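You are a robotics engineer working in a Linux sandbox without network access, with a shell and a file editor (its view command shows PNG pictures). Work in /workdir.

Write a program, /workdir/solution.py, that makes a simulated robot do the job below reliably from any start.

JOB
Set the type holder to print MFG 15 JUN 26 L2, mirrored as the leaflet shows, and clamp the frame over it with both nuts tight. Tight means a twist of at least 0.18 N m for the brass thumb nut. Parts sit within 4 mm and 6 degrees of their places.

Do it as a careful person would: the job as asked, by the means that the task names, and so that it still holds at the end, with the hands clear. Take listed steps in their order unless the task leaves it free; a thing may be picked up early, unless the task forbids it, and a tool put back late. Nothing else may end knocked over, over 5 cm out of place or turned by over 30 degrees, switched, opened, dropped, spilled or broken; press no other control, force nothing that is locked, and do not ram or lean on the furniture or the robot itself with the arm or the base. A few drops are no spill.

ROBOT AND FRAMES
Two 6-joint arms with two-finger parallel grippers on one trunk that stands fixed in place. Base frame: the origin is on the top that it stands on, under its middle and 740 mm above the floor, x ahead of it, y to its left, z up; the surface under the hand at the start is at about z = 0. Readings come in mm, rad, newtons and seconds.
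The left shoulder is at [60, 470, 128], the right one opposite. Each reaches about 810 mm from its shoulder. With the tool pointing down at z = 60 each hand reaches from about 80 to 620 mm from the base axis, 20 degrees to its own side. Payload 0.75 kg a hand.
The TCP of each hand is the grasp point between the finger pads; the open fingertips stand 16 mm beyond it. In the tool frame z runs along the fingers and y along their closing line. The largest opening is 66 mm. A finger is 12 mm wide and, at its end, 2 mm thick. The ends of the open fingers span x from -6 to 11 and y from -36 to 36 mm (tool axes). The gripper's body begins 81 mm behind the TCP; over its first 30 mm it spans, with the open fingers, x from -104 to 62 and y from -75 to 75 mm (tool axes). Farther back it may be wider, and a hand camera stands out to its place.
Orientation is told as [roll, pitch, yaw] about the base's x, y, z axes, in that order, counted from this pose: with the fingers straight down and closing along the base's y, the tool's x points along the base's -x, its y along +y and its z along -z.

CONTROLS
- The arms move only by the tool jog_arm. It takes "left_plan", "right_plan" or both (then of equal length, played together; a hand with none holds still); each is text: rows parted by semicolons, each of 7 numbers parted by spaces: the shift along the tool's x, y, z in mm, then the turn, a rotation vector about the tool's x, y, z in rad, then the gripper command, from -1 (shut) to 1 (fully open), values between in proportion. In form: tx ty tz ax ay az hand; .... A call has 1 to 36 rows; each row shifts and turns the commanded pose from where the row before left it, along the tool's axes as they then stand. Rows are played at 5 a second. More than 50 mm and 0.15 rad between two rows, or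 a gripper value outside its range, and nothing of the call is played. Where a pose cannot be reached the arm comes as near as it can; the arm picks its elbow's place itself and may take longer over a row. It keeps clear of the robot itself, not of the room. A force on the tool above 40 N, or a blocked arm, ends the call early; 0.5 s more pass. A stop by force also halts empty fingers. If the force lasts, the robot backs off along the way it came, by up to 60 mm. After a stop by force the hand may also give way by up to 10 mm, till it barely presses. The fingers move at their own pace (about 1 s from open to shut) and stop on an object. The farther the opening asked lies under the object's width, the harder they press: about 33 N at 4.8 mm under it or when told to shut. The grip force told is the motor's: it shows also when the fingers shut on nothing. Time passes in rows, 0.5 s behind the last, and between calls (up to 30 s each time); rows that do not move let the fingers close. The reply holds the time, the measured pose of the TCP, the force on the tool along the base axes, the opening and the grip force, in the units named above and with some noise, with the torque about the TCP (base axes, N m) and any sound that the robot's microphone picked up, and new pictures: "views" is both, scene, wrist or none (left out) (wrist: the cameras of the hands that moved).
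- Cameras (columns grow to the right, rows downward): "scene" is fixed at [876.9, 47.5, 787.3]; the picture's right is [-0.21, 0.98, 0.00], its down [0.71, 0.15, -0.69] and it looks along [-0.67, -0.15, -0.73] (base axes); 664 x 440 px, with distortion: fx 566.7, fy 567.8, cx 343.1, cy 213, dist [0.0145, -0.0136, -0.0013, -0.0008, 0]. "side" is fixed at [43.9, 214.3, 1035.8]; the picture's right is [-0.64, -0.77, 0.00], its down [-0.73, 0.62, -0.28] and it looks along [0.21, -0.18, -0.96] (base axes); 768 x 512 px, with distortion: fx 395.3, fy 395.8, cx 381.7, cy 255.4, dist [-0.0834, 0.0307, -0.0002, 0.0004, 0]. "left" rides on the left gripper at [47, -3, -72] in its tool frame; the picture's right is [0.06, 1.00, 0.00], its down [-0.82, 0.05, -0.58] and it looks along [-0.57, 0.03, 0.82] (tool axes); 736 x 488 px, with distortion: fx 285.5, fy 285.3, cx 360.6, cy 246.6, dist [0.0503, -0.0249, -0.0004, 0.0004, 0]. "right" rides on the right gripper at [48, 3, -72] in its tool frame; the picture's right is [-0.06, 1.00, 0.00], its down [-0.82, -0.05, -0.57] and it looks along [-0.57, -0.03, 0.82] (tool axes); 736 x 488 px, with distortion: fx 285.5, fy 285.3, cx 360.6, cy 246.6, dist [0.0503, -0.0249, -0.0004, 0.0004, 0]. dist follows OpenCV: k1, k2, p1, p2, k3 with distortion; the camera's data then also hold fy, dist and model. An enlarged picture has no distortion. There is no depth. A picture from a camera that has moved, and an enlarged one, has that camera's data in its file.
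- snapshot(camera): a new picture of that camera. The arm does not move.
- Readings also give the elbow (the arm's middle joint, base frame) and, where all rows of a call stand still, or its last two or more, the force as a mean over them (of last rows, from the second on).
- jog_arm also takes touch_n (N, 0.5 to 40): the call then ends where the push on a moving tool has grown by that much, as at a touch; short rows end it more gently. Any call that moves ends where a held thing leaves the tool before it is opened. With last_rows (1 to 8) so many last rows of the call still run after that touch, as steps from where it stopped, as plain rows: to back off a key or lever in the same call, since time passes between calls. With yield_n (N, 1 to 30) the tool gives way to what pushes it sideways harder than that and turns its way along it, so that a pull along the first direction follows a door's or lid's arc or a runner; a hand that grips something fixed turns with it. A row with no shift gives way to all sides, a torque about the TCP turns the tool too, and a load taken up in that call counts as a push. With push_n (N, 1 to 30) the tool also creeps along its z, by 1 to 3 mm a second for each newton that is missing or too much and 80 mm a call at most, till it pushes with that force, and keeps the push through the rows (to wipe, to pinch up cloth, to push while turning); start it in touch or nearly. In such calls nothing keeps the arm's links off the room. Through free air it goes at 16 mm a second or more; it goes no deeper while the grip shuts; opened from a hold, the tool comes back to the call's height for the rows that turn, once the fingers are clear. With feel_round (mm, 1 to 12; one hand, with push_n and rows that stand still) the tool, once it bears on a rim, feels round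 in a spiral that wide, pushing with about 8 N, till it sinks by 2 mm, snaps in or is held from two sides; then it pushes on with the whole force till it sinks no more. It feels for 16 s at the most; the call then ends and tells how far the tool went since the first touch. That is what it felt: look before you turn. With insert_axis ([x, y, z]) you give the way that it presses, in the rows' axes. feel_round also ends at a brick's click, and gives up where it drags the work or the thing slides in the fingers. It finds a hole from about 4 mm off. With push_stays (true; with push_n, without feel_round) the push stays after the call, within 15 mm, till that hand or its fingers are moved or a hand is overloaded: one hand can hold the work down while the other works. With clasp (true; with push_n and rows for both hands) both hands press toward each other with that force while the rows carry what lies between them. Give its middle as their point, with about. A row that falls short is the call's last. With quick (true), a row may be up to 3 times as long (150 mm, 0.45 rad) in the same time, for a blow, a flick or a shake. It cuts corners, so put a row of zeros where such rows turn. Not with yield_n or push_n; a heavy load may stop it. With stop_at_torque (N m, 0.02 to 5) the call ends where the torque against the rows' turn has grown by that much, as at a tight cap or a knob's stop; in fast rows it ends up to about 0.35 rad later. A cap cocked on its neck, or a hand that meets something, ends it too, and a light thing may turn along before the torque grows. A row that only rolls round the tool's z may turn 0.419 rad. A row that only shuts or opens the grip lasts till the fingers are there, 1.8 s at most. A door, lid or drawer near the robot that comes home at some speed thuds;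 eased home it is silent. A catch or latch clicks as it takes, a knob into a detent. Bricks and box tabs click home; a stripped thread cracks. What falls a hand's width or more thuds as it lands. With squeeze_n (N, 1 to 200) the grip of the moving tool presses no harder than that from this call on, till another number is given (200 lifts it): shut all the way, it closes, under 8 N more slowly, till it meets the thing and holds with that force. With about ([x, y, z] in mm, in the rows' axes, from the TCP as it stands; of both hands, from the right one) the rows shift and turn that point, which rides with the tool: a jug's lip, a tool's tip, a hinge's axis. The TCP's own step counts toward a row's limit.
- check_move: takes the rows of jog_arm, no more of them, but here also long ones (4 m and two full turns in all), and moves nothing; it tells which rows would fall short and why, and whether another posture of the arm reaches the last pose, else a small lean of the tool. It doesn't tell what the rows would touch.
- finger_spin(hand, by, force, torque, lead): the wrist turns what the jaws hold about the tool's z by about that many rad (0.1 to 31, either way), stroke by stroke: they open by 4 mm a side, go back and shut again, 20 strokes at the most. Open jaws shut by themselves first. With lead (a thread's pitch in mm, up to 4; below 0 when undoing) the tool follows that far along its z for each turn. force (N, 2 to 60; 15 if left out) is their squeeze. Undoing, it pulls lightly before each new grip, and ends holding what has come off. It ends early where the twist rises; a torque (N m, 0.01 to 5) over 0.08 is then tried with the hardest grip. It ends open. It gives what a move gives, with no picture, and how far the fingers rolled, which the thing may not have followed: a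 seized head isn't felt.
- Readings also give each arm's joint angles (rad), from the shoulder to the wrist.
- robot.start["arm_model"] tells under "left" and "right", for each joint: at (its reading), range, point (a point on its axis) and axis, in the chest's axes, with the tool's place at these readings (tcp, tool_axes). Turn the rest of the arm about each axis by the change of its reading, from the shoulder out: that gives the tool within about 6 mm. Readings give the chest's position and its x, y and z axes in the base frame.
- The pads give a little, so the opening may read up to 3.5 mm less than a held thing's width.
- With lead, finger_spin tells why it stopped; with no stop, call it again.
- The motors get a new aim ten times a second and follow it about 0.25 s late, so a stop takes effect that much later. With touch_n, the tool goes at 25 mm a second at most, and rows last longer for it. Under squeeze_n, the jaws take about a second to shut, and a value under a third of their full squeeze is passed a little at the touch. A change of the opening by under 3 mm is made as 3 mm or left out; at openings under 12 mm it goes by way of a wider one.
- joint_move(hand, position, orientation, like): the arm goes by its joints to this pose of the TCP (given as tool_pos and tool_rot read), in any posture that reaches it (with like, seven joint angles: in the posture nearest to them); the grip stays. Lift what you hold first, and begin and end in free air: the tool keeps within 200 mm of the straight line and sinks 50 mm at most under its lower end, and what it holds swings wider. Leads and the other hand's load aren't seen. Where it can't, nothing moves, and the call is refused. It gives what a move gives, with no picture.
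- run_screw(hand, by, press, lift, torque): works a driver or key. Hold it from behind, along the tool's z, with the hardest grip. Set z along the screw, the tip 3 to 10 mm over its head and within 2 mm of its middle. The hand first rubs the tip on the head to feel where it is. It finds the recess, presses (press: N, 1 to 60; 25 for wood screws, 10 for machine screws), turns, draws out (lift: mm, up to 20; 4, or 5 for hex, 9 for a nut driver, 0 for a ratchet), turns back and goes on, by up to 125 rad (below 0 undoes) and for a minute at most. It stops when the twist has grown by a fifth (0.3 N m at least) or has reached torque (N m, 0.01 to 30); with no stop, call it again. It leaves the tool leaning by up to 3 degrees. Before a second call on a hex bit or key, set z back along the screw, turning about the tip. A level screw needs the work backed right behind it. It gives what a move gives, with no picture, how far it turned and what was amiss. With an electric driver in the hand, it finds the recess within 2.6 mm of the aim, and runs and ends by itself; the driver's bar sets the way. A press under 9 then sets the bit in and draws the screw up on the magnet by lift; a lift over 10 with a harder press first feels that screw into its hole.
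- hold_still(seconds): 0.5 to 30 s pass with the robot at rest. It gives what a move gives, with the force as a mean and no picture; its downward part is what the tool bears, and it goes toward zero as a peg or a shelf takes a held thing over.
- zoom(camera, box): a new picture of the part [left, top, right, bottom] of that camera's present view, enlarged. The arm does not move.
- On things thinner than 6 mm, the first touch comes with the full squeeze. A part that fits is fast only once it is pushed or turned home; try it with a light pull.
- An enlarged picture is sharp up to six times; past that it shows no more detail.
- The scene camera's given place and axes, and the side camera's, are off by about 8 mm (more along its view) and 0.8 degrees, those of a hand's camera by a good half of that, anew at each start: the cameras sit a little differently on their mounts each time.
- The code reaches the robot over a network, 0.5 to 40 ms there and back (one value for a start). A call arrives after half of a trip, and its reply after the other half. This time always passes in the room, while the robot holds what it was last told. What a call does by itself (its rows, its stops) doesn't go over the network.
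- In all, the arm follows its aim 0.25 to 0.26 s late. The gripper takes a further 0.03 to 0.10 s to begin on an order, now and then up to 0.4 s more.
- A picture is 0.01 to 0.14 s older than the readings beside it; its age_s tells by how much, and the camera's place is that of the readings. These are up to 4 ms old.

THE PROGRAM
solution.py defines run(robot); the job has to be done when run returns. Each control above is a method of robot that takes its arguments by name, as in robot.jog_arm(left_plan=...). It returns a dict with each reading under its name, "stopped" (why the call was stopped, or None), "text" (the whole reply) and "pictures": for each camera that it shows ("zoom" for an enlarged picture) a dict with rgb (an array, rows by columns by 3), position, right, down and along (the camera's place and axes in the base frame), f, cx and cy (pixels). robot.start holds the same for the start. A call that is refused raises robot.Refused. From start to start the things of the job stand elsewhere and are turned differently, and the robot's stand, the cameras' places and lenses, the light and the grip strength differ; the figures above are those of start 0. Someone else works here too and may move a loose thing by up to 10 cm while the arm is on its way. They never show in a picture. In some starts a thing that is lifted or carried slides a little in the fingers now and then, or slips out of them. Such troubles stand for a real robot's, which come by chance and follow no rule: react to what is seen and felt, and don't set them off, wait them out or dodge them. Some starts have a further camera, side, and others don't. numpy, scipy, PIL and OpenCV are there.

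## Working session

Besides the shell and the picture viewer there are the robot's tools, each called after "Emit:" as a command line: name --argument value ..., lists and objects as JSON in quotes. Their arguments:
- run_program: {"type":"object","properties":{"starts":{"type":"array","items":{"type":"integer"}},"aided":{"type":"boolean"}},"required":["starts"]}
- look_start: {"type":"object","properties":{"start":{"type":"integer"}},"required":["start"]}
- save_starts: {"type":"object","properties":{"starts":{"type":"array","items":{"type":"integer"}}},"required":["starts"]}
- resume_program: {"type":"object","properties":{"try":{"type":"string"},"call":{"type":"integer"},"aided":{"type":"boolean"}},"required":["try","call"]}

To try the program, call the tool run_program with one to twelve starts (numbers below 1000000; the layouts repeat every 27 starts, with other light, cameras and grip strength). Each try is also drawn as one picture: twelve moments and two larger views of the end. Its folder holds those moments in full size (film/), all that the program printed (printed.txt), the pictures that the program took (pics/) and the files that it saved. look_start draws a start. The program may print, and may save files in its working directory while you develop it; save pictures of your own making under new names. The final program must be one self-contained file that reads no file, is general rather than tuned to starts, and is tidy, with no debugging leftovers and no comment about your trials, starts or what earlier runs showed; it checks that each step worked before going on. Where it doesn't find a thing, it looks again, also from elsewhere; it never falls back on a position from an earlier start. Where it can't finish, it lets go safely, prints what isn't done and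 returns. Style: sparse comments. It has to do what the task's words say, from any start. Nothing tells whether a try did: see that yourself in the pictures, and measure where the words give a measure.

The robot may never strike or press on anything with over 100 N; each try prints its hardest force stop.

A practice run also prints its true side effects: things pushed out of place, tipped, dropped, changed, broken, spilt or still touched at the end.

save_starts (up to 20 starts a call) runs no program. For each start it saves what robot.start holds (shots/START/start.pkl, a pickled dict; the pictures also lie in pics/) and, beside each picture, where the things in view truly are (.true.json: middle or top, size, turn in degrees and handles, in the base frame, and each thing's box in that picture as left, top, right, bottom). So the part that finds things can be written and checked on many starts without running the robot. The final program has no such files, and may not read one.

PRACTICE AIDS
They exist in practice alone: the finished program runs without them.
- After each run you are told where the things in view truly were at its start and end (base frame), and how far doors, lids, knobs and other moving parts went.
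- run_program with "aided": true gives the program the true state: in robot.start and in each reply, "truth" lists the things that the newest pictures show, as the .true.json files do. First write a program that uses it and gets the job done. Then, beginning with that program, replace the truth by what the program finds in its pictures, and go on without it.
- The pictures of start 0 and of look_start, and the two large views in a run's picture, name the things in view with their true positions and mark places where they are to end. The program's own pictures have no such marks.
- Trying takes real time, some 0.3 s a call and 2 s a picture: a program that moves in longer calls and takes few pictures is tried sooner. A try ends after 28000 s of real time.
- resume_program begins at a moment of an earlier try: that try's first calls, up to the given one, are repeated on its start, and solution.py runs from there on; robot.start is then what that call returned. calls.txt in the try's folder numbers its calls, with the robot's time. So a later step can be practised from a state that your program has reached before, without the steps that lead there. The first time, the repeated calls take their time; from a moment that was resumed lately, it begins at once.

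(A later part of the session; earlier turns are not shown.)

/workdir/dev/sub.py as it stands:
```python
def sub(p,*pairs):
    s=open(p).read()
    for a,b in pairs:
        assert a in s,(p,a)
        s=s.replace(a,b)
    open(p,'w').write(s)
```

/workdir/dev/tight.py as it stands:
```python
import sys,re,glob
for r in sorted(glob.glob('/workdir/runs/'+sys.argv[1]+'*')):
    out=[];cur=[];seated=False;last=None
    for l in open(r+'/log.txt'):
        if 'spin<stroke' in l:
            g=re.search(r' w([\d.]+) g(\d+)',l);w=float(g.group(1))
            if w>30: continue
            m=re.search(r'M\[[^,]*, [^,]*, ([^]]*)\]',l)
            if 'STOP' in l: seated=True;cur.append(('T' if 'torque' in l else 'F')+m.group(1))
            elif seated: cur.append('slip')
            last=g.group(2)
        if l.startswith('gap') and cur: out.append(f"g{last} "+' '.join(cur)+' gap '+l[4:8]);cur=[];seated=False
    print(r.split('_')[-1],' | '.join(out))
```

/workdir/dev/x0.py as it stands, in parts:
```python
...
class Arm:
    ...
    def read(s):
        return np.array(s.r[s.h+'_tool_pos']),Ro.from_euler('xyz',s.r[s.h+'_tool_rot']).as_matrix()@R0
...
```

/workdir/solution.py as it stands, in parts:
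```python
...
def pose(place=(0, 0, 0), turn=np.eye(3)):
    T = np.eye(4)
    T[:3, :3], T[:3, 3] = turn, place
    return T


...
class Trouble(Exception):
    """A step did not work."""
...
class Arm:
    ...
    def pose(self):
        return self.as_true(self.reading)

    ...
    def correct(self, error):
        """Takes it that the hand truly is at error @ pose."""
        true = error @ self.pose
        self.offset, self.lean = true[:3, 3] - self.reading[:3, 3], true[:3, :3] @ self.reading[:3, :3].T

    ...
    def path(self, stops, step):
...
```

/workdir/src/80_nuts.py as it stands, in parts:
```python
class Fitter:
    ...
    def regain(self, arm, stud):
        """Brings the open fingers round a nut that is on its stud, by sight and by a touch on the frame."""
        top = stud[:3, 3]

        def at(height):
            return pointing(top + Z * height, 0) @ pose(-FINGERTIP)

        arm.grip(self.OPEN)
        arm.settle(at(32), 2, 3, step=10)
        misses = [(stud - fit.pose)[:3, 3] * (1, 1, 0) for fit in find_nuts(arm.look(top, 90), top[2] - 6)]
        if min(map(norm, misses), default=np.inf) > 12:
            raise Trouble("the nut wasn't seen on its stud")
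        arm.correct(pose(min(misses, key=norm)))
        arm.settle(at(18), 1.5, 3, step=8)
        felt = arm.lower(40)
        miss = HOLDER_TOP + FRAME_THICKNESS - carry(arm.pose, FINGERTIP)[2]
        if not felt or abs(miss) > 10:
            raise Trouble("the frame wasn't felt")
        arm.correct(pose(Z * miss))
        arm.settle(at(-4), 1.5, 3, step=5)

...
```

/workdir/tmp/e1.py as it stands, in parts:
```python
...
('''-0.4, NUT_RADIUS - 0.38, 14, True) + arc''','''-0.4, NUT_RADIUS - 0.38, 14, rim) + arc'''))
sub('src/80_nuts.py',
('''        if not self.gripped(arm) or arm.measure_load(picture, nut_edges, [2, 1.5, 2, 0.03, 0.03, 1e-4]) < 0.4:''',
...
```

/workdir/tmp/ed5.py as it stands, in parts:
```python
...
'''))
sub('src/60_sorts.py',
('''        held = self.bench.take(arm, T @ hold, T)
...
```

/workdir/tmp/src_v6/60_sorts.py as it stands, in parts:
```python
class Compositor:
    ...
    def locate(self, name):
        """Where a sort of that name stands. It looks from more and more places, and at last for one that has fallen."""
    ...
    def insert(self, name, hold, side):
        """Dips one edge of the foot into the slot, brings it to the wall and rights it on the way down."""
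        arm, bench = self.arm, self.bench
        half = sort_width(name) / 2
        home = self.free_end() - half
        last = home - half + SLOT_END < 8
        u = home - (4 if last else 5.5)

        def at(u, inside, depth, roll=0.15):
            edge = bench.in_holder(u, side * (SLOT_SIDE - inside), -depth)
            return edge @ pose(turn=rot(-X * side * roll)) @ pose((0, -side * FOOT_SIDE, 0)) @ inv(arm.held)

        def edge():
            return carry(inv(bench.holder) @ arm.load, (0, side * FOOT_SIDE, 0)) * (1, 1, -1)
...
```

```bash
cd /workdir && python3 - <<'EOF'
import sys
sys.path.insert(0,'dev')
from sub import sub
sub('src/80_nuts.py',
('''        if min(map(norm, misses), default=np.inf) > 12:
            raise Trouble("the nut wasn't seen on its stud")
        arm.correct(pose(min(misses, key=norm)))
''','''        if min(map(norm, misses), default=np.inf) < 12:
            arm.correct(pose(min(misses, key=norm)))
'''))
sub('src/60_sorts.py',
('''        arm, bench = self.arm, self.bench
        arm.opening = self.OPEN
        T = self.locate(name)
''','''        self.arm.opening = self.OPEN
        T = self.locate(name)
'''))
EOF
python3 dev/build.py && python3 -c "import ast;ast.parse(open('solution.py').read())" && awk 'length>125{print FILENAME": "FNR": "length}' src/*.py; cp -r src tmp/src_v7; python3 dev/build.py dev/debug.py
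```

```text
src/35_find.py: 130: 126
src/50_bench.py: 19: 127
src/50_bench.py: 129: 128
src/55_fallen.py: 42: 129
src/55_fallen.py: 67: 132
src/60_sorts.py: 19: 129
src/60_sorts.py: 81: 129
src/70_frame.py: 15: 132
src/70_frame.py: 49: 127
src/80_nuts.py: 136: 129
```

Emit:
run_program --starts '[136,138,141,145,146,147,148,149,150,151,152,153]'

```text
start 136: the program ran to its end; ended at 956 s after 522 calls; force stops 0; side effects: none; picture: runs/074_start136/film.png
truly, at the start (base frame, mm): mfg type middle [209.0, 279.0, 19.0], turned -73.0 degrees; figure one type middle [119.0, 191.0, 19.0], turned -73.0 degrees; figure five type middle [190.0, 152.0, 19.0], turned -73.0 degrees; june type middle [138.0, 318.0, 19.0], turned -73.0 degrees; figure two type middle [85.0, 301.0, 19.0], turned -73.0 degrees; figure six type middle [243.0, 168.0, 19.0], turned -73.0 degrees; letter l type middle [155.0, 263.0, 19.0], turned -73.0 degrees; figure two type middle [226.0, 224.0, 19.0], turned -73.0 degrees; clamp frame middle [256.0, -345.0, 17.0], turned -90.0 degrees; brass thumb nut middle [144.0, -135.0, 6.0], turned 90.0 degrees; brass thumb nut middle [34.0, -262.0, 6.0], turned -89.0 degrees; leaflet middle [454.0, 57.0, 133.0], turned -85.0 degrees; exp type middle [136.0, 135.0, 19.0], turned -73.0 degrees; figure three type middle [192.0, 335.0, 19.0], turned -73.0 degrees; july type middle [172.0, 207.0, 19.0], turned -73.0 degrees; type case middle [164.0, 235.0, 6.0], turned -73.0 degrees
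truly, at the end (base frame, mm): mfg type middle [235.0, -111.0, 39.0], turned -90.0 degrees; figure one type middle [235.0, -86.0, 39.0], turned -90.0 degrees; figure five type middle [235.0, -72.0, 39.0], turned -90.0 degrees; june type middle [235.0, -47.0, 39.0], turned -90.0 degrees; figure two type middle [235.0, 20.0, 39.0], turned -90.0 degrees; figure six type middle [235.0, -8.0, 39.0], turned -90.0 degrees; letter l type middle [235.0, 6.0, 39.0], turned -90.0 degrees; figure two type middle [235.0, -22.0, 39.0], turned -90.0 degrees; clamp frame middle [235.0, -51.0, 39.0], turned -90.0 degrees; brass thumb nut middle [235.0, 62.0, 47.0], turned -88.0 degrees; brass thumb nut middle [235.0, -162.0, 47.0], turned -175.0 degrees; figure three type middle [192.0, 335.0, 19.0], turned -73.0 degrees; frame rest middle [256.0, -345.0, 7.0], turned -90.0 degrees; july type middle [172.0, 207.0, 19.0], turned -73.0 degrees; type case middle [164.0, 235.0, 6.0], turned -73.0 degrees; figure seven type middle [102.0, 246.0, 19.0], turned -73.0 degrees

start 138: the program ran to its end; ended at 1032 s after 577 calls; force stops 0; side effects: none; picture: runs/074_start138/film.png
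truly, at the start (base frame, mm): mfg type middle [346.0, 297.0, 19.0], turned -97.0 degrees; figure one type middle [228.0, 253.0, 19.0], turned -97.0 degrees; figure five type middle [276.0, 188.0, 19.0], turned -97.0 degrees; june type middle [297.0, 361.0, 19.0], turned -97.0 degrees; figure two type middle [242.0, 368.0, 19.0], turned -97.0 degrees; figure six type middle [332.0, 181.0, 19.0], turned -97.0 degrees; letter l type middle [290.0, 303.0, 19.0], turned -97.0 degrees; figure two type middle [339.0, 239.0, 19.0], turned -97.0 degrees; clamp frame middle [311.0, -349.0, 17.0], turned -59.0 degrees; brass thumb nut middle [339.0, -58.0, 6.0], turned 25.0 degrees; brass thumb nut middle [341.0, -112.0, 6.0], turned 76.0 degrees; leaflet middle [552.0, 34.0, 133.0], turned -92.0 degrees; july type middle [283.0, 246.0, 19.0], turned -97.0 degrees; exp type middle [221.0, 195.0, 19.0], turned -97.0 degrees; figure seven type middle [235.0, 310.0, 19.0], turned -97.0 degrees; type case middle [287.0, 275.0, 6.0], turned -97.0 degrees
truly, at the end (base frame, mm): mfg type middle [285.0, -61.0, 39.0], turned -90.0 degrees; figure one type middle [285.0, -36.0, 39.0], turned -90.0 degrees; figure five type middle [285.0, -22.0, 39.0], turned -90.0 degrees; june type middle [285.0, 3.0, 39.0], turned -90.0 degrees; figure two type middle [285.0, 28.0, 39.0], turned -90.0 degrees; figure six type middle [285.0, 42.0, 39.0], turned -90.0 degrees; letter l type middle [285.0, 56.0, 39.0], turned -90.0 degrees; figure two type middle [285.0, 70.0, 39.0], turned -90.0 degrees; clamp frame middle [285.0, -1.0, 39.0], turned -90.0 degrees; brass thumb nut middle [285.0, 112.0, 47.0], turned 17.0 degrees; brass thumb nut middle [285.0, -112.0, 47.0], turned 93.0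 degrees; figure seven type middle [235.0, 310.0, 19.0], turned -97.0 degrees; july type middle [283.0, 246.0, 19.0], turned -97.0 degrees; frame rest middle [311.0, -348.0, 7.0], turned -59.0 degrees; type case middle [287.0, 275.0, 6.0], turned -97.0 degrees; figure three type middle [353.0, 354.0, 19.0], turned -97.0 degrees
359  the frame has slid in the fingers

start 141: the program ran to its end; ended at 958 s after 547 calls; force stops 0; side effects: none; picture: runs/074_start141/film.png
truly, at the start (base frame, mm): mfg type middle [332.0, 339.0, 19.0], turned -107.0 degrees; figure one type middle [208.0, 317.0, 19.0], turned -107.0 degrees; figure five type middle [244.0, 245.0, 19.0], turned -107.0 degrees; june type middle [295.0, 411.0, 19.0], turned -107.0 degrees; figure two type middle [242.0, 428.0, 19.0], turned -107.0 degrees; figure six type middle [298.0, 228.0, 19.0], turned -107.0 degrees; letter l type middle [278.0, 356.0, 19.0], turned -107.0 degrees; figure two type middle [315.0, 284.0, 19.0], turned -107.0 degrees; clamp frame middle [334.0, -257.0, 17.0], turned -110.0 degrees; brass thumb nut middle [194.0, -76.0, 6.0], turned 152.0 degrees; brass thumb nut middle [152.0, -356.0, 6.0], turned 0.0 degrees; july type middle [261.0, 300.0, 19.0], turned -107.0 degrees; type case middle [270.0, 328.0, 6.0], turned -107.0 degrees; figure seven type middle [225.0, 372.0, 19.0], turned -107.0 degrees; exp type middle [191.0, 261.0, 19.0], turned -107.0 degrees; figure three type middle [349.0, 395.0, 19.0], turned -107.0 degrees
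truly, at the end (base frame, mm): mfg type middle [285.0, -61.0, 39.0], turned -90.0 degrees; figure one type middle [285.0, -36.0, 39.0], turned -90.0 degrees; figure five type middle [285.0, -22.0, 39.0], turned -90.0 degrees; june type middle [285.0, 3.0, 39.0], turned -90.0 degrees; figure two type middle [285.0, 28.0, 39.0], turned -90.0 degrees; figure six type middle [285.0, 42.0, 39.0], turned -90.0 degrees; letter l type middle [285.0, 56.0, 39.0], turned -90.0 degrees; figure two type middle [285.0, 70.0, 39.0], turned -90.0 degrees; clamp frame middle [285.0, -1.0, 39.0], turned -90.0 degrees; brass thumb nut middle [285.0, 112.0, 47.0], turned 164.0 degrees; brass thumb nut middle [285.0, -112.0, 47.0], turned 97.0 degrees; july type middle [261.0, 300.0, 19.0], turned -107.0 degrees; figure seven type middle [225.0, 372.0, 19.0], turned -107.0 degrees; exp type middle [191.0, 261.0, 19.0], turned -107.0 degrees; type case middle [270.0, 328.0, 6.0], turned -107.0 degrees; figure three type middle [349.0, 395.0, 19.0], turned -107.0 degrees
382  the nut wasn't seen clearly

start 145: the program ran to its end; ended at 947 s after 505 calls; force stops 0; side effects: none; picture: runs/074_start145/film.png
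truly, at the start (base frame, mm): mfg type middle [256.0, 246.0, 19.0], turned -120.0 degrees; figure one type middle [130.0, 253.0, 19.0], turned -120.0 degrees; figure five type middle [149.0, 174.0, 19.0], turned -120.0 degrees; june type middle [237.0, 324.0, 19.0], turned -120.0 degrees; figure two type middle [189.0, 353.0, 19.0], turned -120.0 degrees; figure six type middle [197.0, 146.0, 19.0], turned -120.0 degrees; letter l type middle [208.0, 274.0, 19.0], turned -120.0 degrees; figure two type middle [227.0, 196.0, 19.0], turned -120.0 degrees; clamp frame middle [238.0, -322.0, 17.0], turned -99.0 degrees; brass thumb nut middle [354.0, -16.0, 6.0], turned -74.0 degrees; brass thumb nut middle [380.0, -119.0, 6.0], turned -117.0 degrees; figure three type middle [285.0, 296.0, 19.0], turned -120.0 degrees; leaflet middle [563.0, -46.0, 133.0], turned -101.0 degrees; july type middle [178.0, 224.0, 19.0], turned -120.0 degrees; type case middle [193.0, 249.0, 6.0], turned -120.0 degrees; figure seven type middle [159.0, 303.0, 19.0], turned -120.0 degrees
truly, at the end (base frame, mm): mfg type middle [285.0, -60.0, 39.0], turned -90.0 degrees; figure one type middle [285.0, -35.0, 39.0], turned -90.0 degrees; figure five type middle [285.0, -21.0, 39.0], turned -90.0 degrees; june type middle [285.0, 5.0, 39.0], turned -90.0 degrees; figure two type middle [285.0, 30.0, 39.0], turned -90.0 degrees; figure six type middle [285.0, 44.0, 39.0], turned -90.0 degrees; letter l type middle [285.0, 58.0, 39.0], turned -90.0 degrees; figure two type middle [285.0, 72.0, 39.0], turned -90.0 degrees; clamp frame middle [285.0, -1.0, 39.0], turned -90.0 degrees; brass thumb nut middle [285.0, 112.0, 47.0], turned -86.0 degrees; brass thumb nut middle [285.0,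 -112.0, 47.0], turned 93.0 degrees; figure three type middle [285.0, 296.0, 19.0], turned -120.0 degrees; frame rest middle [239.0, -322.0, 7.0], turned -99.0 degrees; figure seven type middle [159.0, 303.0, 19.0], turned -120.0 degrees; july type middle [178.0, 224.0, 19.0], turned -120.0 degrees; type case middle [193.0, 249.0, 6.0], turned -120.0 degrees

start 146: the program ran to its end; ended at 986 s after 569 calls; force stops 0; side effects: none; picture: runs/074_start146/film.png
truly, at the start (base frame, mm): mfg type middle [259.0, 253.0, 19.0], turned -111.0 degrees; figure one type middle [134.0, 238.0, 19.0], turned -111.0 degrees; figure five type middle [165.0, 164.0, 19.0], turned -111.0 degrees; june type middle [227.0, 327.0, 19.0], turned -111.0 degrees; figure two type middle [175.0, 347.0, 19.0], turned -111.0 degrees; figure six type middle [218.0, 144.0, 19.0], turned -111.0 degrees; letter l type middle [207.0, 272.0, 19.0], turned -111.0 degrees; figure two type middle [238.0, 198.0, 19.0], turned -111.0 degrees; clamp frame middle [263.0, -333.0, 17.0], turned -81.0 degrees; brass thumb nut middle [174.0, -79.0, 6.0], turned -83.0 degrees; brass thumb nut middle [298.0, -74.0, 6.0], turned -166.0 degrees; leaflet middle [494.0, -102.0, 133.0], turned -77.0 degrees; july type middle [186.0, 218.0, 19.0], turned -111.0 degrees; figure three type middle [280.0, 307.0, 19.0], turned -111.0 degrees; exp type middle [113.0, 184.0, 19.0], turned -111.0 degrees; type case middle [196.0, 245.0, 6.0], turned -111.0 degrees
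truly, at the end (base frame, mm): mfg type middle [235.0, -111.0, 39.0], turned -90.0 degrees; figure one type middle [235.0, -86.0, 39.0], turned -90.0 degrees; figure five type middle [235.0, -72.0, 39.0], turned -90.0 degrees; june type middle [235.0, -47.0, 39.0], turned -90.0 degrees; figure two type middle [235.0, -22.0, 39.0], turned -90.0 degrees; figure six type middle [235.0, -8.0, 39.0], turned -90.0 degrees; letter l type middle [235.0, 6.0, 39.0], turned -90.0 degrees; figure two type middle [235.0, 20.0, 39.0], turned -90.0 degrees; clamp frame middle [235.0, -50.0, 39.0], turned -90.0 degrees; brass thumb nut middle [235.0, -162.0, 47.0], turned 177.0 degrees; brass thumb nut middle [235.0, 62.0, 47.0], turned -173.0 degrees; figure three type middle [280.0, 307.0, 19.0], turned -111.0 degrees; frame rest middle [264.0, -333.0, 7.0], turned -81.0 degrees; figure seven type middle [154.0, 292.0, 19.0], turned -111.0 degrees; type case middle [196.0, 245.0, 6.0], turned -111.0 degrees; july type middle [186.0, 218.0, 19.0], turned -111.0 degrees

start 147: the program ran to its end; ended at 972 s after 555 calls; force stops 0; side effects: none; picture: runs/074_start147/film.png
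truly, at the start (base frame, mm): mfg type middle [283.0, 245.0, 19.0], turned -96.0 degrees; figure one type middle [165.0, 199.0, 19.0], turned -96.0 degrees; figure five type middle [215.0, 135.0, 19.0], turned -96.0 degrees; june type middle [234.0, 308.0, 19.0], turned -96.0 degrees; figure two type middle [178.0, 315.0, 19.0], turned -96.0 degrees; figure six type middle [270.0, 129.0, 19.0], turned -96.0 degrees; letter l type middle [227.0, 251.0, 19.0], turned -96.0 degrees; figure two type middle [277.0, 187.0, 19.0], turned -96.0 degrees; clamp frame middle [267.0, -286.0, 17.0], turned -116.0 degrees; brass thumb nut middle [55.0, -181.0, 6.0], turned 65.0 degrees; brass thumb nut middle [301.0, -8.0, 6.0], turned -39.0 degrees; leaflet middle [468.0, 30.0, 133.0], turned -92.0 degrees; figure three type middle [289.0, 302.0, 19.0], turned -96.0 degrees; exp type middle [159.0, 142.0, 19.0], turned -96.0 degrees; july type middle [221.0, 193.0, 19.0], turned -96.0 degrees; type case middle [224.0, 222.0, 6.0], turned -96.0 degrees
truly, at the end (base frame, mm): mfg type middle [185.0, -111.0, 39.0], turned -90.0 degrees; figure one type middle [185.0, -86.0, 39.0], turned -90.0 degrees; figure five type middle [185.0, -72.0, 39.0], turned -90.0 degrees; june type middle [185.0, -47.0, 39.0], turned -90.0 degrees; figure two type middle [185.0, 21.0, 39.0], turned -90.0 degrees; figure six type middle [185.0, -8.0, 39.0], turned -90.0 degrees; letter l type middle [185.0, 6.0, 39.0], turned -90.0 degrees; figure two type middle [185.0, -22.0, 39.0], turned -90.0 degrees; clamp frame middle [186.0, -51.0, 39.0], turned -90.0 degrees; brass thumb nut middle [185.0, -162.0, 47.0], turned -115.0 degrees; brass thumb nut middle [185.0, 62.0, 47.0], turned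 34.0 degrees; figure seven type middle [172.0, 257.0, 19.0], turned -96.0 degrees; frame rest middle [266.0, -286.0, 7.0], turned -115.0 degrees; type case middle [224.0, 222.0, 6.0], turned -96.0 degrees; july type middle [221.0, 193.0, 19.0], turned -96.0 degrees; exp type middle [159.0, 142.0, 19.0], turned -96.0 degrees
340  the frame has slid in the fingers
424  the nut wasn't seen clearly

start 148: the program ran to its end; ended at 1968 s after 1151 calls; force stops 0; side effects: none; picture: runs/074_start148/film.png
truly, at the start (base frame, mm): mfg type middle [269.0, 305.0, 19.0], turned -74.0 degrees; figure one type middle [178.0, 218.0, 19.0], turned -74.0 degrees; figure five type middle [248.0, 178.0, 19.0], turned -74.0 degrees; june type middle [199.0, 345.0, 19.0], turned -74.0 degrees; figure two type middle [145.0, 329.0, 19.0], turned -74.0 degrees; figure six type middle [301.0, 194.0, 19.0], turned -74.0 degrees; letter l type middle [215.0, 289.0, 19.0], turned -74.0 degrees; figure two type middle [285.0, 249.0, 19.0], turned -74.0 degrees; clamp frame middle [207.0, -344.0, 17.0], turned -87.0 degrees; brass thumb nut middle [314.0, -436.0, 6.0], turned 171.0 degrees; brass thumb nut middle [321.0, -183.0, 6.0], turned -36.0 degrees; sealed box carton middle [550.0, -490.0, 65.0], turned -86.0 degrees; frame rest middle [207.0, -344.0, 7.0], turned -87.0 degrees; figure three type middle [252.0, 361.0, 19.0], turned -74.0 degrees; july type middle [231.0, 234.0, 19.0], turned -74.0 degrees; type case middle [223.0, 261.0, 6.0], turned -74.0 degrees
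truly, at the end (base frame, mm): mfg type middle [235.0, -111.0, 39.0], turned -90.0 degrees; figure one type middle [235.0, -86.0, 39.0], turned -90.0 degrees; figure five type middle [235.0, -72.0, 39.0], turned -90.0 degrees; june type middle [235.0, -47.0, 39.0], turned -90.0 degrees; figure two type middle [235.0, -22.0, 39.0], turned -90.0 degrees; figure six type middle [235.0, -8.0, 39.0], turned -90.0 degrees; letter l type middle [235.0, 6.0, 39.0], turned -90.0 degrees; figure two type middle [235.0, 20.0, 39.0], turned -90.0 degrees; clamp frame middle [235.0, -49.0, 39.0], turned -90.0 degrees; brass thumb nut middle [235.0, -162.0, 47.0], turned -118.0 degrees; brass thumb nut middle [235.0, 62.0, 47.0], turned 34.0 degrees; figure three type middle [252.0, 361.0, 19.0], turned -74.0 degrees; frame rest middle [208.0, -344.0, 7.0], turned -87.0 degrees; figure seven type middle [161.0, 273.0, 19.0], turned -74.0 degrees; july type middle [231.0, 233.0, 19.0], turned -74.0 degrees; type case middle [223.0, 261.0, 6.0], turned -74.0 degrees
34  MFG has slid in the fingers
522  the nut didn't take on its stud
676  the nut didn't take on its stud
827  the nut didn't take on its stud
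980  the nut didn't take on its stud
1136  the nut didn't take on its stud
1290  the nut didn't take on its stud

start 149: the program ran to its end; ended at 927 s after 509 calls; force stops 0; side effects: none; picture: runs/074_start149/film.png
truly, at the start (base frame, mm): mfg type middle [292.0, 306.0, 19.0], turned -80.0 degrees; figure one type middle [191.0, 229.0, 19.0], turned -80.0 degrees; figure five type middle [256.0, 182.0, 19.0], turned -80.0 degrees; june type middle [227.0, 353.0, 19.0], turned -80.0 degrees; figure two type middle [172.0, 344.0, 19.0], turned -80.0 degrees; figure six type middle [312.0, 191.0, 19.0], turned -80.0 degrees; letter l type middle [237.0, 296.0, 19.0], turned -80.0 degrees; figure two type middle [302.0, 248.0, 19.0], turned -80.0 degrees; clamp frame middle [240.0, -351.0, 17.0], turned -84.0 degrees; brass thumb nut middle [396.0, -50.0, 6.0], turned 88.0 degrees; brass thumb nut middle [350.0, -10.0, 6.0], turned 83.0 degrees; figure three type middle [282.0, 363.0, 19.0], turned -80.0 degrees; leaflet middle [539.0, -45.0, 133.0], turned -88.0 degrees; exp type middle [201.0, 172.0, 19.0], turned -80.0 degrees; july type middle [247.0, 239.0, 19.0], turned -80.0 degrees; figure seven type middle [182.0, 287.0, 19.0], turned -80.0 degrees
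truly, at the end (base frame, mm): mfg type middle [285.0, -59.0, 39.0], turned -90.0 degrees; figure one type middle [285.0, -34.0, 39.0], turned -90.0 degrees; figure five type middle [285.0, -20.0, 39.0], turned -90.0 degrees; june type middle [285.0, 5.0, 39.0], turned -90.0 degrees; figure two type middle [285.0, 30.0, 39.0], turned -90.0 degrees; figure six type middle [285.0, 44.0, 39.0], turned -90.0 degrees; letter l type middle [285.0, 58.0, 39.0], turned -90.0 degrees; figure two type middle [285.0, 72.0, 39.0], turned -90.0 degrees; clamp frame middle [286.0, 1.0, 39.0], turned -90.0 degrees; brass thumb nut middle [285.0, -112.0, 47.0], turned 56.0 degrees; brass thumb nut middle [285.0, 112.0, 47.0], turned 65.0 degrees; figure three type middle [282.0, 363.0, 19.0], turned -80.0 degrees; figure seven type middle [182.0, 287.0, 19.0], turned -80.0 degrees; july type middle [247.0, 239.0, 19.0], turned -80.0 degrees; frame rest middle [239.0, -351.0, 7.0], turned -84.0 degrees; type case middle [242.0, 268.0, 6.0], turned -80.0 degrees

start 150: the program ran to its end; ended at 1015 s after 569 calls; force stops 0; side effects: none; picture: runs/074_start150/film.png
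truly, at the start (base frame, mm): mfg type middle [317.0, 315.0, 19.0], turned -72.0 degrees; figure one type middle [229.0, 225.0, 19.0], turned -72.0 degrees; figure five type middle [300.0, 187.0, 19.0], turned -72.0 degrees; june type middle [246.0, 352.0, 19.0], turned -72.0 degrees; figure two type middle [192.0, 335.0, 19.0], turned -72.0 degrees; figure six type middle [353.0, 205.0, 19.0], turned -72.0 degrees; letter l type middle [264.0, 297.0, 19.0], turned -72.0 degrees; figure two type middle [335.0, 260.0, 19.0], turned -72.0 degrees; clamp frame middle [348.0, -352.0, 17.0], turned -82.0 degrees; brass thumb nut middle [350.0, -42.0, 6.0], turned -1.0 degrees; brass thumb nut middle [125.0, -125.0, 6.0], turned -140.0 degrees; exp type middle [247.0, 170.0, 19.0], turned -72.0 degrees; leaflet middle [546.0, -52.0, 133.0], turned -91.0 degrees; july type middle [282.0, 242.0, 19.0], turned -72.0 degrees; figure three type middle [299.0, 370.0, 19.0], turned -72.0 degrees; figure seven type middle [210.0, 280.0, 19.0], turned -72.0 degrees
truly, at the end (base frame, mm): mfg type middle [235.0, -111.0, 39.0], turned -90.0 degrees; figure one type middle [235.0, -86.0, 39.0], turned -90.0 degrees; figure five type middle [235.0, -72.0, 39.0], turned -90.0 degrees; june type middle [235.0, -47.0, 39.0], turned -90.0 degrees; figure two type middle [235.0, -22.0, 39.0], turned -90.0 degrees; figure six type middle [235.0, -8.0, 39.0], turned -90.0 degrees; letter l type middle [235.0, 6.0, 39.0], turned -90.0 degrees; figure two type middle [235.0, 20.0, 39.0], turned -90.0 degrees; clamp frame middle [235.0, -50.0, 39.0], turned -90.0 degrees; brass thumb nut middle [235.0, 62.0, 47.0], turned -107.0 degrees; brass thumb nut middle [235.0, -162.0, 47.0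], turned -47.0 degrees; figure seven type middle [210.0, 280.0, 19.0], turned -72.0 degrees; figure three type middle [299.0, 370.0, 19.0], turned -72.0 degrees; july type middle [282.0, 242.0, 19.0], turned -72.0 degrees; type case middle [273.0, 270.0, 6.0], turned -72.0 degrees; frame rest middle [348.0, -352.0, 7.0], turned -82.0 degrees

start 151: the program ran to its end; ended at 903 s after 485 calls; force stops 0; side effects: none; picture: runs/074_start151/film.png
truly, at the start (base frame, mm): mfg type middle [349.0, 263.0, 19.0], turned -93.0 degrees; figure one type middle [234.0, 210.0, 19.0], turned -93.0 degrees; figure five type middle [288.0, 150.0, 19.0], turned -93.0 degrees; june type middle [295.0, 324.0, 19.0], turned -93.0 degrees; figure two type middle [239.0, 326.0, 19.0], turned -93.0 degrees; figure six type middle [343.0, 147.0, 19.0], turned -93.0 degrees; letter l type middle [293.0, 266.0, 19.0], turned -93.0 degrees; figure two type middle [346.0, 205.0, 19.0], turned -93.0 degrees; clamp frame middle [305.0, -340.0, 17.0], turned -63.0 degrees; brass thumb nut middle [373.0, 38.0, 6.0], turned -83.0 degrees; brass thumb nut middle [292.0, -59.0, 6.0], turned -83.0 degrees; figure three type middle [351.0, 321.0, 19.0], turned -93.0 degrees; july type middle [290.0, 208.0, 19.0], turned -93.0 degrees; type case middle [291.0, 237.0, 6.0], turned -93.0 degrees; leaflet middle [529.0, -124.0, 133.0], turned -89.0 degrees; figure seven type middle [237.0, 268.0, 19.0], turned -93.0 degrees
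truly, at the end (base frame, mm): mfg type middle [235.0, -111.0, 39.0], turned -90.0 degrees; figure one type middle [235.0, -86.0, 39.0], turned -90.0 degrees; figure five type middle [235.0, -72.0, 39.0], turned -90.0 degrees; june type middle [235.0, -47.0, 39.0], turned -90.0 degrees; figure two type middle [235.0, -22.0, 39.0], turned -90.0 degrees; figure six type middle [235.0, -8.0, 39.0], turned -90.0 degrees; letter l type middle [235.0, 6.0, 39.0], turned -90.0 degrees; figure two type middle [235.0, 20.0, 39.0], turned -90.0 degrees; clamp frame middle [235.0, -50.0, 39.0], turned -90.0 degrees; brass thumb nut middle [235.0, 62.0, 47.0], turned 76.0 degrees; brass thumb nut middle [235.0, -162.0, 47.0], turned -87.0 degrees; figure seven type middle [237.0, 268.0, 19.0], turned -93.0 degrees; frame rest middle [304.0, -340.0, 7.0], turned -63.0 degrees; figure three type middle [351.0, 321.0, 19.0], turned -93.0 degrees; july type middle [290.0, 208.0, 19.0], turned -93.0 degrees; type case middle [291.0, 237.0, 6.0], turned -93.0 degrees

start 152: the program ran to its end; ended at 933 s after 501 calls; force stops 0; side effects: none; picture: runs/074_start152/film.png
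truly, at the start (base frame, mm): mfg type middle [299.0, 313.0, 19.0], turned -75.0 degrees; figure one type middle [205.0, 228.0, 19.0], turned -75.0 degrees; figure five type middle [275.0, 186.0, 19.0], turned -75.0 degrees; june type middle [229.0, 354.0, 19.0], turned -75.0 degrees; figure two type middle [175.0, 340.0, 19.0], turned -75.0 degrees; figure six type middle [329.0, 201.0, 19.0], turned -75.0 degrees; letter l type middle [244.0, 298.0, 19.0], turned -75.0 degrees; figure two type middle [314.0, 257.0, 19.0], turned -75.0 degrees; clamp frame middle [354.0, -308.0, 17.0], turned -88.0 degrees; brass thumb nut middle [183.0, -199.0, 6.0], turned -60.0 degrees; brass thumb nut middle [321.0, -69.0, 6.0], turned 88.0 degrees; leaflet middle [515.0, 16.0, 133.0], turned -90.0 degrees; july type middle [260.0, 242.0, 19.0], turned -75.0 degrees; figure three type middle [284.0, 369.0, 19.0], turned -75.0 degrees; type case middle [252.0, 270.0, 6.0], turned -75.0 degrees; figure seven type middle [190.0, 284.0, 19.0], turned -75.0 degrees
truly, at the end (base frame, mm): mfg type middle [235.0, -111.0, 39.0], turned -90.0 degrees; figure one type middle [235.0, -86.0, 39.0], turned -90.0 degrees; figure five type middle [235.0, -72.0, 39.0], turned -90.0 degrees; june type middle [235.0, -47.0, 39.0], turned -90.0 degrees; figure two type middle [235.0, -22.0, 39.0], turned -90.0 degrees; figure six type middle [235.0, -8.0, 39.0], turned -90.0 degrees; letter l type middle [235.0, 6.0, 39.0], turned -90.0 degrees; figure two type middle [235.0, 20.0, 39.0], turned -90.0 degrees; clamp frame middle [235.0, -50.0, 39.0], turned -90.0 degrees; brass thumb nut middle [235.0, -162.0, 47.0], turned 61.0 degrees; brass thumb nut middle [235.0, 62.0, 47.0],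 turned -117.0 degrees; figure three type middle [284.0, 369.0, 19.0], turned -75.0 degrees; figure seven type middle [190.0, 284.0, 19.0], turned -75.0 degrees; july type middle [259.0, 242.0, 19.0], turned -75.0 degrees; type case middle [252.0, 270.0, 6.0], turned -75.0 degrees; frame rest middle [354.0, -308.0, 7.0], turned -88.0 degrees

start 153: the program ran to its end; ended at 1057 s after 607 calls; force stops 0; side effects: none; picture: runs/074_start153/film.png
truly, at the start (base frame, mm): mfg type middle [271.0, 261.0, 19.0], turned -96.0 degrees; figure one type middle [154.0, 215.0, 19.0], turned -96.0 degrees; figure five type middle [203.0, 151.0, 19.0], turned -96.0 degrees; june type middle [221.0, 324.0, 19.0], turned -96.0 degrees; figure two type middle [166.0, 330.0, 19.0], turned -96.0 degrees; figure six type middle [259.0, 145.0, 19.0], turned -96.0 degrees; letter l type middle [215.0, 266.0, 19.0], turned -96.0 degrees; figure two type middle [265.0, 203.0, 19.0], turned -96.0 degrees; clamp frame middle [220.0, -366.0, 17.0], turned -92.0 degrees; brass thumb nut middle [338.0, -127.0, 6.0], turned -105.0 degrees; brass thumb nut middle [200.0, -74.0, 6.0], turned -121.0 degrees; leaflet middle [498.0, 66.0, 133.0], turned -92.0 degrees; figure three type middle [277.0, 318.0, 19.0], turned -96.0 degrees; july type middle [209.0, 209.0, 19.0], turned -96.0 degrees; exp type middle [147.0, 157.0, 19.0], turned -96.0 degrees; type case middle [212.0, 238.0, 6.0], turned -96.0 degrees
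truly, at the end (base frame, mm): mfg type middle [285.0, -111.0, 39.0], turned -90.0 degrees; figure one type middle [285.0, -86.0, 39.0], turned -90.0 degrees; figure five type middle [285.0, -72.0, 39.0], turned -90.0 degrees; june type middle [285.0, -47.0, 39.0], turned -90.0 degrees; figure two type middle [285.0, 20.0, 39.0], turned -90.0 degrees; figure six type middle [285.0, -8.0, 39.0], turned -90.0 degrees; letter l type middle [285.0, 6.0, 39.0], turned -90.0 degrees; figure two type middle [285.0, -22.0, 39.0], turned -90.0 degrees; clamp frame middle [285.0, -49.0, 39.0], turned -90.0 degrees; brass thumb nut middle [285.0, -162.0, 47.0], turned 53.0 degrees; brass thumb nut middle [285.0, 62.0, 47.0], turned -126.0 degrees; figure three type middle [277.0, 318.0, 19.0], turned -96.0 degrees; frame rest middle [220.0, -366.0, 7.0], turned -92.0 degrees; figure seven type middle [160.0, 272.0, 19.0], turned -96.0 degrees; july type middle [209.0, 209.0, 19.0], turned -96.0 degrees; type case middle [212.0, 238.0, 6.0], turned -96.0 degrees
322 take<pick SLIP [ 222. -352.   39.]
322  
353  the frame has slid in the fingers
399  the frame has slid in the fingers
```

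```bash
cd /workdir; python3 dev/tight.py 074 | cut -c1-150; awk '/^## fasten/{n++} n==1' runs/074_start148/log.txt | grep -E "start_thread|held|measure_load" | head -24 | cut -c1-165; echo; grep -E "fit[0-9]+ start_thread|^   held" runs/074_start148/log.txt | tail -62 | cut -c1-100 | awk 'NR%8<2'
```

```text
start136 g33 T-0.31 T-0.28 T-0.25 T-0.23 T-0.23 T-0.37 gap 0.53 | g33 T-0.26 T-0.2 T-0.26 T-0.27 T-0.21 T-0.31 gap 1.23
start138 g21 T-0.13 slip slip slip slip T-0.19 gap 1.00 | g21 T-0.2 slip slip slip slip T-0.17 gap 0.50
start141 g33 T-0.18 T-0.18 T-0.18 T-0.17 T-0.23 T-0.36 gap 0.31 | g33 T-0.19 T-0.25 T-0.17 T-0.17 T-0.18 T-0.34 gap 0.90
start145 g32 T-0.27 slip T-0.27 T-0.19 T-0.18 T-0.47 gap 0.81 | g33 T-0.27 T-0.03 T-0.26 T-0.31 T-0.25 T-0.39 gap -0.4
start146 g24 T-0.21 slip slip slip slip T-0.13 gap 4.47 | g24 T-0.24 slip slip slip slip T-0.15 gap 1.08
start147 g33 T-0.28 T-0.26 T-0.19 T-0.24 T-0.24 T-0.34 gap 2.22 | g33 T-0.29 slip T-0.16 T-0.23 T-0.12 T-0.41 gap 2.30
start148 g28 T-0.19 T-0.08 T-0.13 slip slip T-0.14 gap 1.88 | g28 T-0.23 slip T-0.14 T-0.11 slip T-0.17 gap 3.36
start149 g26 T-0.28 slip T-0.18 T-0.18 slip T-0.17 gap 1.27 | g26 T-0.24 slip T-0.17 slip T-0.17 T-0.32 gap 4.97
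start150 g33 T-0.3 T-0.2 T-0.15 T-0.16 T-0.21 T-0.35 gap 0.79 | g33 T-0.33 slip T-0.16 T-0.22 T-0.21 T-0.38 gap 1.24
start151 g33 T-0.18 T-0.19 T-0.18 T-0.21 T-0.18 T-0.31 gap 0.53 | g33 T-0.33 slip T-0.2 T-0.2 T-0.16 T-0.27 gap 1.02
start152 g33 T-0.36 T-0.2 T-0.27 T-0.29 T-0.18 T-0.33 gap 2.14 | g34 T-0.23 slip T-0.19 T-0.26 T-0.21 T-0.39 gap 1.15
start153 g32 T-0.19 T-0.17 T-0.23 T-0.2 T-0.21 T-0.38 gap 0.20 | g33 T-0.2 slip T-0.19 T-0.22 T-0.22 T-0.31 gap 0.55
417 r travel<start_thread at[ 211.  -166.   112.1] miss[ 0.9 -1.9 -6. ][-0.9 -0.4 -0.5] F[-2.  -7.7 -1.6] w24.6 g28 
   fit394 fit<measure_load s0.68 n50 d[ 0.1  2.1 -1. ][ 0.8 -0.2  0. ] e[0.1 0.2 0.3] H:[112.2 -22.5  68.3] [ -1.    0.8 178.2]
   held [-0.1 -2.4  0.6] [ 0.1 -0.9  0.3]
   fit401 sight_holder<start_thread s0.91 n378 d[-1.6  1.   0.9][0.2 0.7 0.8] e[0.1 0.2 0.2] 
419 r settle<start_thread at[ 215.1 -163.3   85.4] miss[0.6 0.9 1.4][ 0.1  0.2 -0. ] F[-0.6  2.   3.6] w24.6 g28 
   fit402 sight_holder<start_thread s0.90 n377 d[ 0.4 -0.4 -0.6][-0.   0.2  0.1] e[0.1 0.1 0.2] 
   fit403 start_thread<<genexpr> s0.58 n14 d[ 0.4 -0.1  0. ][-0. -0.  0.] e[0.1 0.1 0.3] H:[112.4  -0.1  14. ] [-0. -0.  0.]
420 r settle<start_thread at[ 233.2 -166.7   79.7] miss[-1.2 -2.5 -0.3][-0.1  0.1  0.1] F[-4.  -6.3  0. ] w24.6 g28 
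421 r settle<start_thread at[ 234.2 -165.    79.8] miss[-0.2 -0.8 -0.2][0.  0.1 0.1] F[-3.7 -7.4 -1.6] w24.6 g28 
422 r settle<start_thread at[ 236.6 -162.7   73.9] miss[2.2 1.5 1.4][ 0.1 -0.3 -0.3] F[1.4 2.1 3. ] w24.6 g28 
423 r settle<start_thread at[ 235.2 -164.6   71.4] miss[ 0.8 -0.4 -1.1][-0.1 -0.1 -0.4] F[ 4.2  8.2 -1.4] w24.6 g28 
424 r settle<start_thread at[ 234.6 -165.4   71.6] miss[ 0.2 -1.2 -0.9][-0.3  0.1 -0.1] F[ 2.7  6.4 -2.2] w24.6 g28 
425 r settle<start_thread at[ 234.  -163.9   72.9] miss[-0.4  0.3  0.4][0.2 0.1 0.5] F[ 0.   2.  -4.2] w24.6 g28 
427 r start_thread<<genexpr> at[ 234.1 -162.9   69.1] miss[-0.3  1.3  5.1][0.7 0.2 0.7] F[-0.5  1.7 14. ] w24.6 g28 
435 r spin<start_thread at[ 237.5 -163.3   69.2] miss[1.4 2.  5.2][ 0.9 -0.3  0.4] F[5.9 5.7 2.3] w24.3 g28 
437 r start_thread<<genexpr> at[ 234.5 -165.    76.6] miss[-1.5  0.6 -0.4][-0.1  0.4  0.3] F[-1.2  0.3 -4.8] w24.3 g28 
446 r travel<start_thread at[ 212.8 -163.8  120.2] miss[0.4 0.4 1.2][ 0.1 -0.3  0.2] F[ 2.1  5.5 -1.3] w24.3 g28 
   fit404 fit<measure_load s0.70 n50 d[-0.   0.2  0.2][-0.6 -0.1  0. ] e[0.1 0.2 0.3] H:[110.2 -21.2  76.8] [  0.7  -0.1 178.9]
   held [-0.1 -2.5  0.4] [ 0.2 -0.3  0.3]
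   fit411 sight_holder<start_thread s0.90 n387 d[-0.5  0.1  0.8][ 0.1 -0.1 -0.2] e[0.1 0.2 0.3] 
448 r settle<start_thread at[ 214.7 -164.6   85.1] miss[ 0.2 -0.4  1.2][ 0.3 -0.2  0.1] F[0.7 1.8 2.5] w24.3 g28 
   fit412 sight_holder<start_thread s0.90 n379 d[ 0.2 -0.3 -0.5][-0.2  0.1  0.2] e[0.1 0.1 0.2] 
   fit413 start_thread<<genexpr> s0.62 n15 d[ 0.3 -0.1 -0. ][-0. -0.  0.] e[0.  0.1 0.3] H:[112.3  -0.1  14. ] [-0. -0.  0.]
450 r settle<start_thread at[ 232.5 -167.8   78. ] miss[-2.1 -3.6 -1.8][-0.2  0.5 -0.2] F[-3.9 -7.  -0.3] w24.3 g28 

   held [ 0.9 -0.3  0.7] [ 0.2  0.4 -0.1]
   fit413 start_thread<<genexpr> s0.62 n15 d[ 0.3 -0.1 -0. ][-0. -0.  0.] e[0.  0.1 0.3] H:[112.3  -
   held [-0.  -2.5  0. ] [0.2 0.7 0.3]
   fit468 start_thread<<genexpr> s0.59 n13 d[ 0.3 -0.2  0. ][ 0. -0.  0.] e[0.1 0.1 0.3] H:[112.3  -
   held [-0.1 -0.9  2.5] [ 0.5 -1.1 -0.5]
   fit523 start_thread<<genexpr> s0.54 n13 d[ 0.2 -0.2  0. ][ 0. -0. -0.] e[0.1 0.1 0.3] H:[112.2  -
   held [-0.1 -2.6  0. ] [ 0.  -0.6  0.1]
   fit581 start_thread<<genexpr> s0.42 n10 d[ 0.1 -0.2 -0. ][-0.  0.  0.] e[0.1 0.1 0.3] H:[112.1  -
   held [-0.1 -1.9 -0.2] [ 0.3 -1.6  0.2]
   fit643 start_thread<<genexpr> s0.71 n17 d[ 0.5 -0.6  0. ][-0. -0. -0.] e[0.  0.1 0.3] H:[112.5  -
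   held [-0.1 -2.1  2. ] [ 0.5 -1.7 -0.2]
   fit700 start_thread<<genexpr> s0.58 n14 d[ 0.2 -0.  -0. ][-0. -0.  0.] e[0.1 0.1 0.3] H:[112.2  -
   held [-0.1 -1.6 -0.1] [ 0.5 -0.9 -0.3]
   fit760 start_thread<<genexpr> s0.62 n15 d[ 0.2 -0.2  0. ][-0. -0. -0.] e[0.1 0.1 0.3] H:[112.2  -
   held [-0.1 -2.3  3.3] [-0.4 -0.3 -0.1]
```

```bash
cd /workdir && cd runs/074_start148 && python3 ../../tmp/cat.py ../../tmp/a.png 2 0.8 ov/394.jpg ov/403.jpg ov/402.jpg $(ls ov/39[0-3].jpg | tail -1); cd ../..; awk '/^## fasten/{n++} n==1' runs/074_start148/log.txt | grep -E "pick|take" | cut -c1-165 | head -12; python3 - <<'EOF'
import re,glob,numpy as np
for r in sorted(glob.glob('/workdir/runs/0[67][47]_start*')):
    t=open(r+'/log.txt').read().split('## fasten')[1:]
    if not t: continue
    out=[]
    for s in t:
        h=re.findall(r'held \[([^]]*)\]',s)
        if h: out.append(f"{float(h[0].split()[1]):.1f}x{len(h)}")
    print(r.split('start')[-1],*out,end=' | ')
EOF
grep -n -B1 -A16 "^def nut_edges" src/30_models.py;  grep -n -A16 "^def finger_edges" src/30_models.py
```

```text
403 r travel<pick at[ 319.8 -431.8   95.1] miss[2.  1.7 6.6][ 1.  -0.9 -1.1] F[0.8 1.4 4.2] w44.2 g0 
   fit389 find_nuts<pick s0.81 n78 d[-1.  -2.4  3.7][-0.  -0.1  0. ] e[0.1 0.1 0.6] H:[399.3  77.  -21.3] [ 0.  -0.1 89. ]
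   fit390 find_nuts<pick s0.31 n27 d[-1.2  2.7 -1.5][-0.  0. -0.] e[0.7 0.3 1.5] H:[393.8  -9.8 -26.5] [-0. -0. 89.]
   fit391 find_nuts<pick s0.17 n7 d[-7.1 -5.8  3.8][-0.  0.  0.] e[1.6 0.9 2.7] H:[371.2 -29.9 -21.2] [-0. -0. 89.]
405 r settle<pick at[ 317.5 -445.6   46.7] miss[-0.1  0.8  0.5][ 0.4  0.2 -0.5] F[1.2 0.7 3.5] w44.2 g0 
   fit392 pick<fetch s0.69 n101 d[-0.6  2.  -1.7][0.2 0.  0. ] e[0.1 0.1 0.3] H:[397.4  76.4 -23.1] [ 0.1  0.2 89. ]
407 r settle<take at[ 315.  -446.3   28.9] miss[-2.  -1.9 -0.5][-0.2 -0.1  0.1] F[ 1.7 -0.4  4.3] w44.2 g0 
408 r settle<take at[ 315.6 -443.4   28.5] miss[-1.4  1.  -0.9][0.1 0.3 0. ] F[-6.9 -1.6 -0.3] w44.2 g0 
409 r settle<take at[ 318.8 -444.7   21.5] miss[ 1.8 -0.3  1.1][ 0.1 -0.3 -0.4] F[1.4 0.6 4. ] w44.2 g0 
410 r settle<take at[ 317.1 -444.5   20. ] miss[ 0.1 -0.1 -0.4][-0.1 -0.1  0.3] F[ 0.9 -0.3  3.1] w44.2 g0 
411 r take<pick at[ 316.6 -444.5   19.9] miss[-0.4 -0.1 -0.5][-0.1  0.   0.3] F[ 0.5 -0.4  3.3] w24.6 g28 
412 r take<pick at[ 315.  -444.5   33. ] miss[-2.  -0.1 -1.4][-0.3  0.4  0.7] F[-0.1 -1.2 -5.9] w24.6 g28 
130 -1.7x1 0.2x1 | 131 -0.2x1 0.9x1 | 132 -2.5x1 1.9x1 | 133 0.3x1 -0.0x1 | 134 0.1x1 0.2x1 | 135 1.7x1 1.9x1 | 137 -0.7x1 0.1x1 | 139 -0.7x4 0.3x1 | 140 -1.4x1 0.9x2 | 142 -1.6x1 -0.5x1 | 143 2.6x1 -0.4x1 | 144 -0.6x1 0.2x1 | 136 -1.2x1 0.2x1 | 138 0.7x1 0.6x1 | 141 -1.6x1 1.1x1 | 145 -0.1x1 0.9x1 | 146 0.1x1 -0.4x1 | 147 1.5x1 3.5x1 | 148 -2.4x4 -0.9x4 -2.4x4 -1.8x4 -2.2x4 -1.5x4 -2.2x3 -0.5x2 | 149 0.2x1 1.5x1 | 150 0.4x2 0.8x1 | 151 -0.2x1 0.5x1 | 152 -0.9x1 0.4x1 | 153 -0.3x1 2.6x1 | 238-
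239:def nut_edges(eye, rim=True):
240-    """The origin is the middle of the nut's top."""
241-    return cylinder(eye, 0, 0, -NUT_HEIGHT + 0.3, -0.4, NUT_RADIUS - 0.38, 14, rim) + arc(0, 0, 0, 3.3, pieces=10)
242-
243-
244-def placed(model, T):
245-    """The model in a frame in which the part has the pose T."""
246-    return lambda eye: carry(T, model(carry(inv(T), eye)))
247-
248-
249-def wheel_edges(eye):
250-    """A nut on its rim; the origin is under its middle, and x runs along its axis."""
251-    T = pose(Z * NUT_RADIUS, rot(Y * np.copysign(np.pi / 2, eye[0])))
252-    return carry(T, cylinder(carry(inv(T), eye), 0, 0, -4.5, 4.5, NUT_RADIUS - 0.38, 14, True))
253-
254-
255-# A way to lie: the model about a level frame, where the fingertips go, and the size along y and x.
126:def finger_edges(opening):
127-    """The fingers' outline as the hand's camera sees it; the origin is the TCP."""
128-    edges = []
129-    for side in (-1, 1):
130-        front, back, root, shoulder, heel = finger_corners(opening, side)[:5]
131-        edges += [(front, back), (back, root), (shoulder, heel)]
132-    return lambda eye: edges
133-
134-
135-def finger_corners(opening, side):
136-    corners = np.array([(8.8, 0, 16), (-1.3, 0, 16), (-7.8, 0, -24), (8.8, 1.2, 16), (11, 10.3, 0), (14.5, 25, -24),
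137-                        (16, 40, -34), (10, 70, -34), (-15, 0, -72), (-15, 70, -72)])
138-    return (corners + (0, opening / 2, 0)) * (1, side, 1)
139-
140-
141-def hand_points(opening):
142-    """Points on the outside of the fingers and of the gripper's body."""
```

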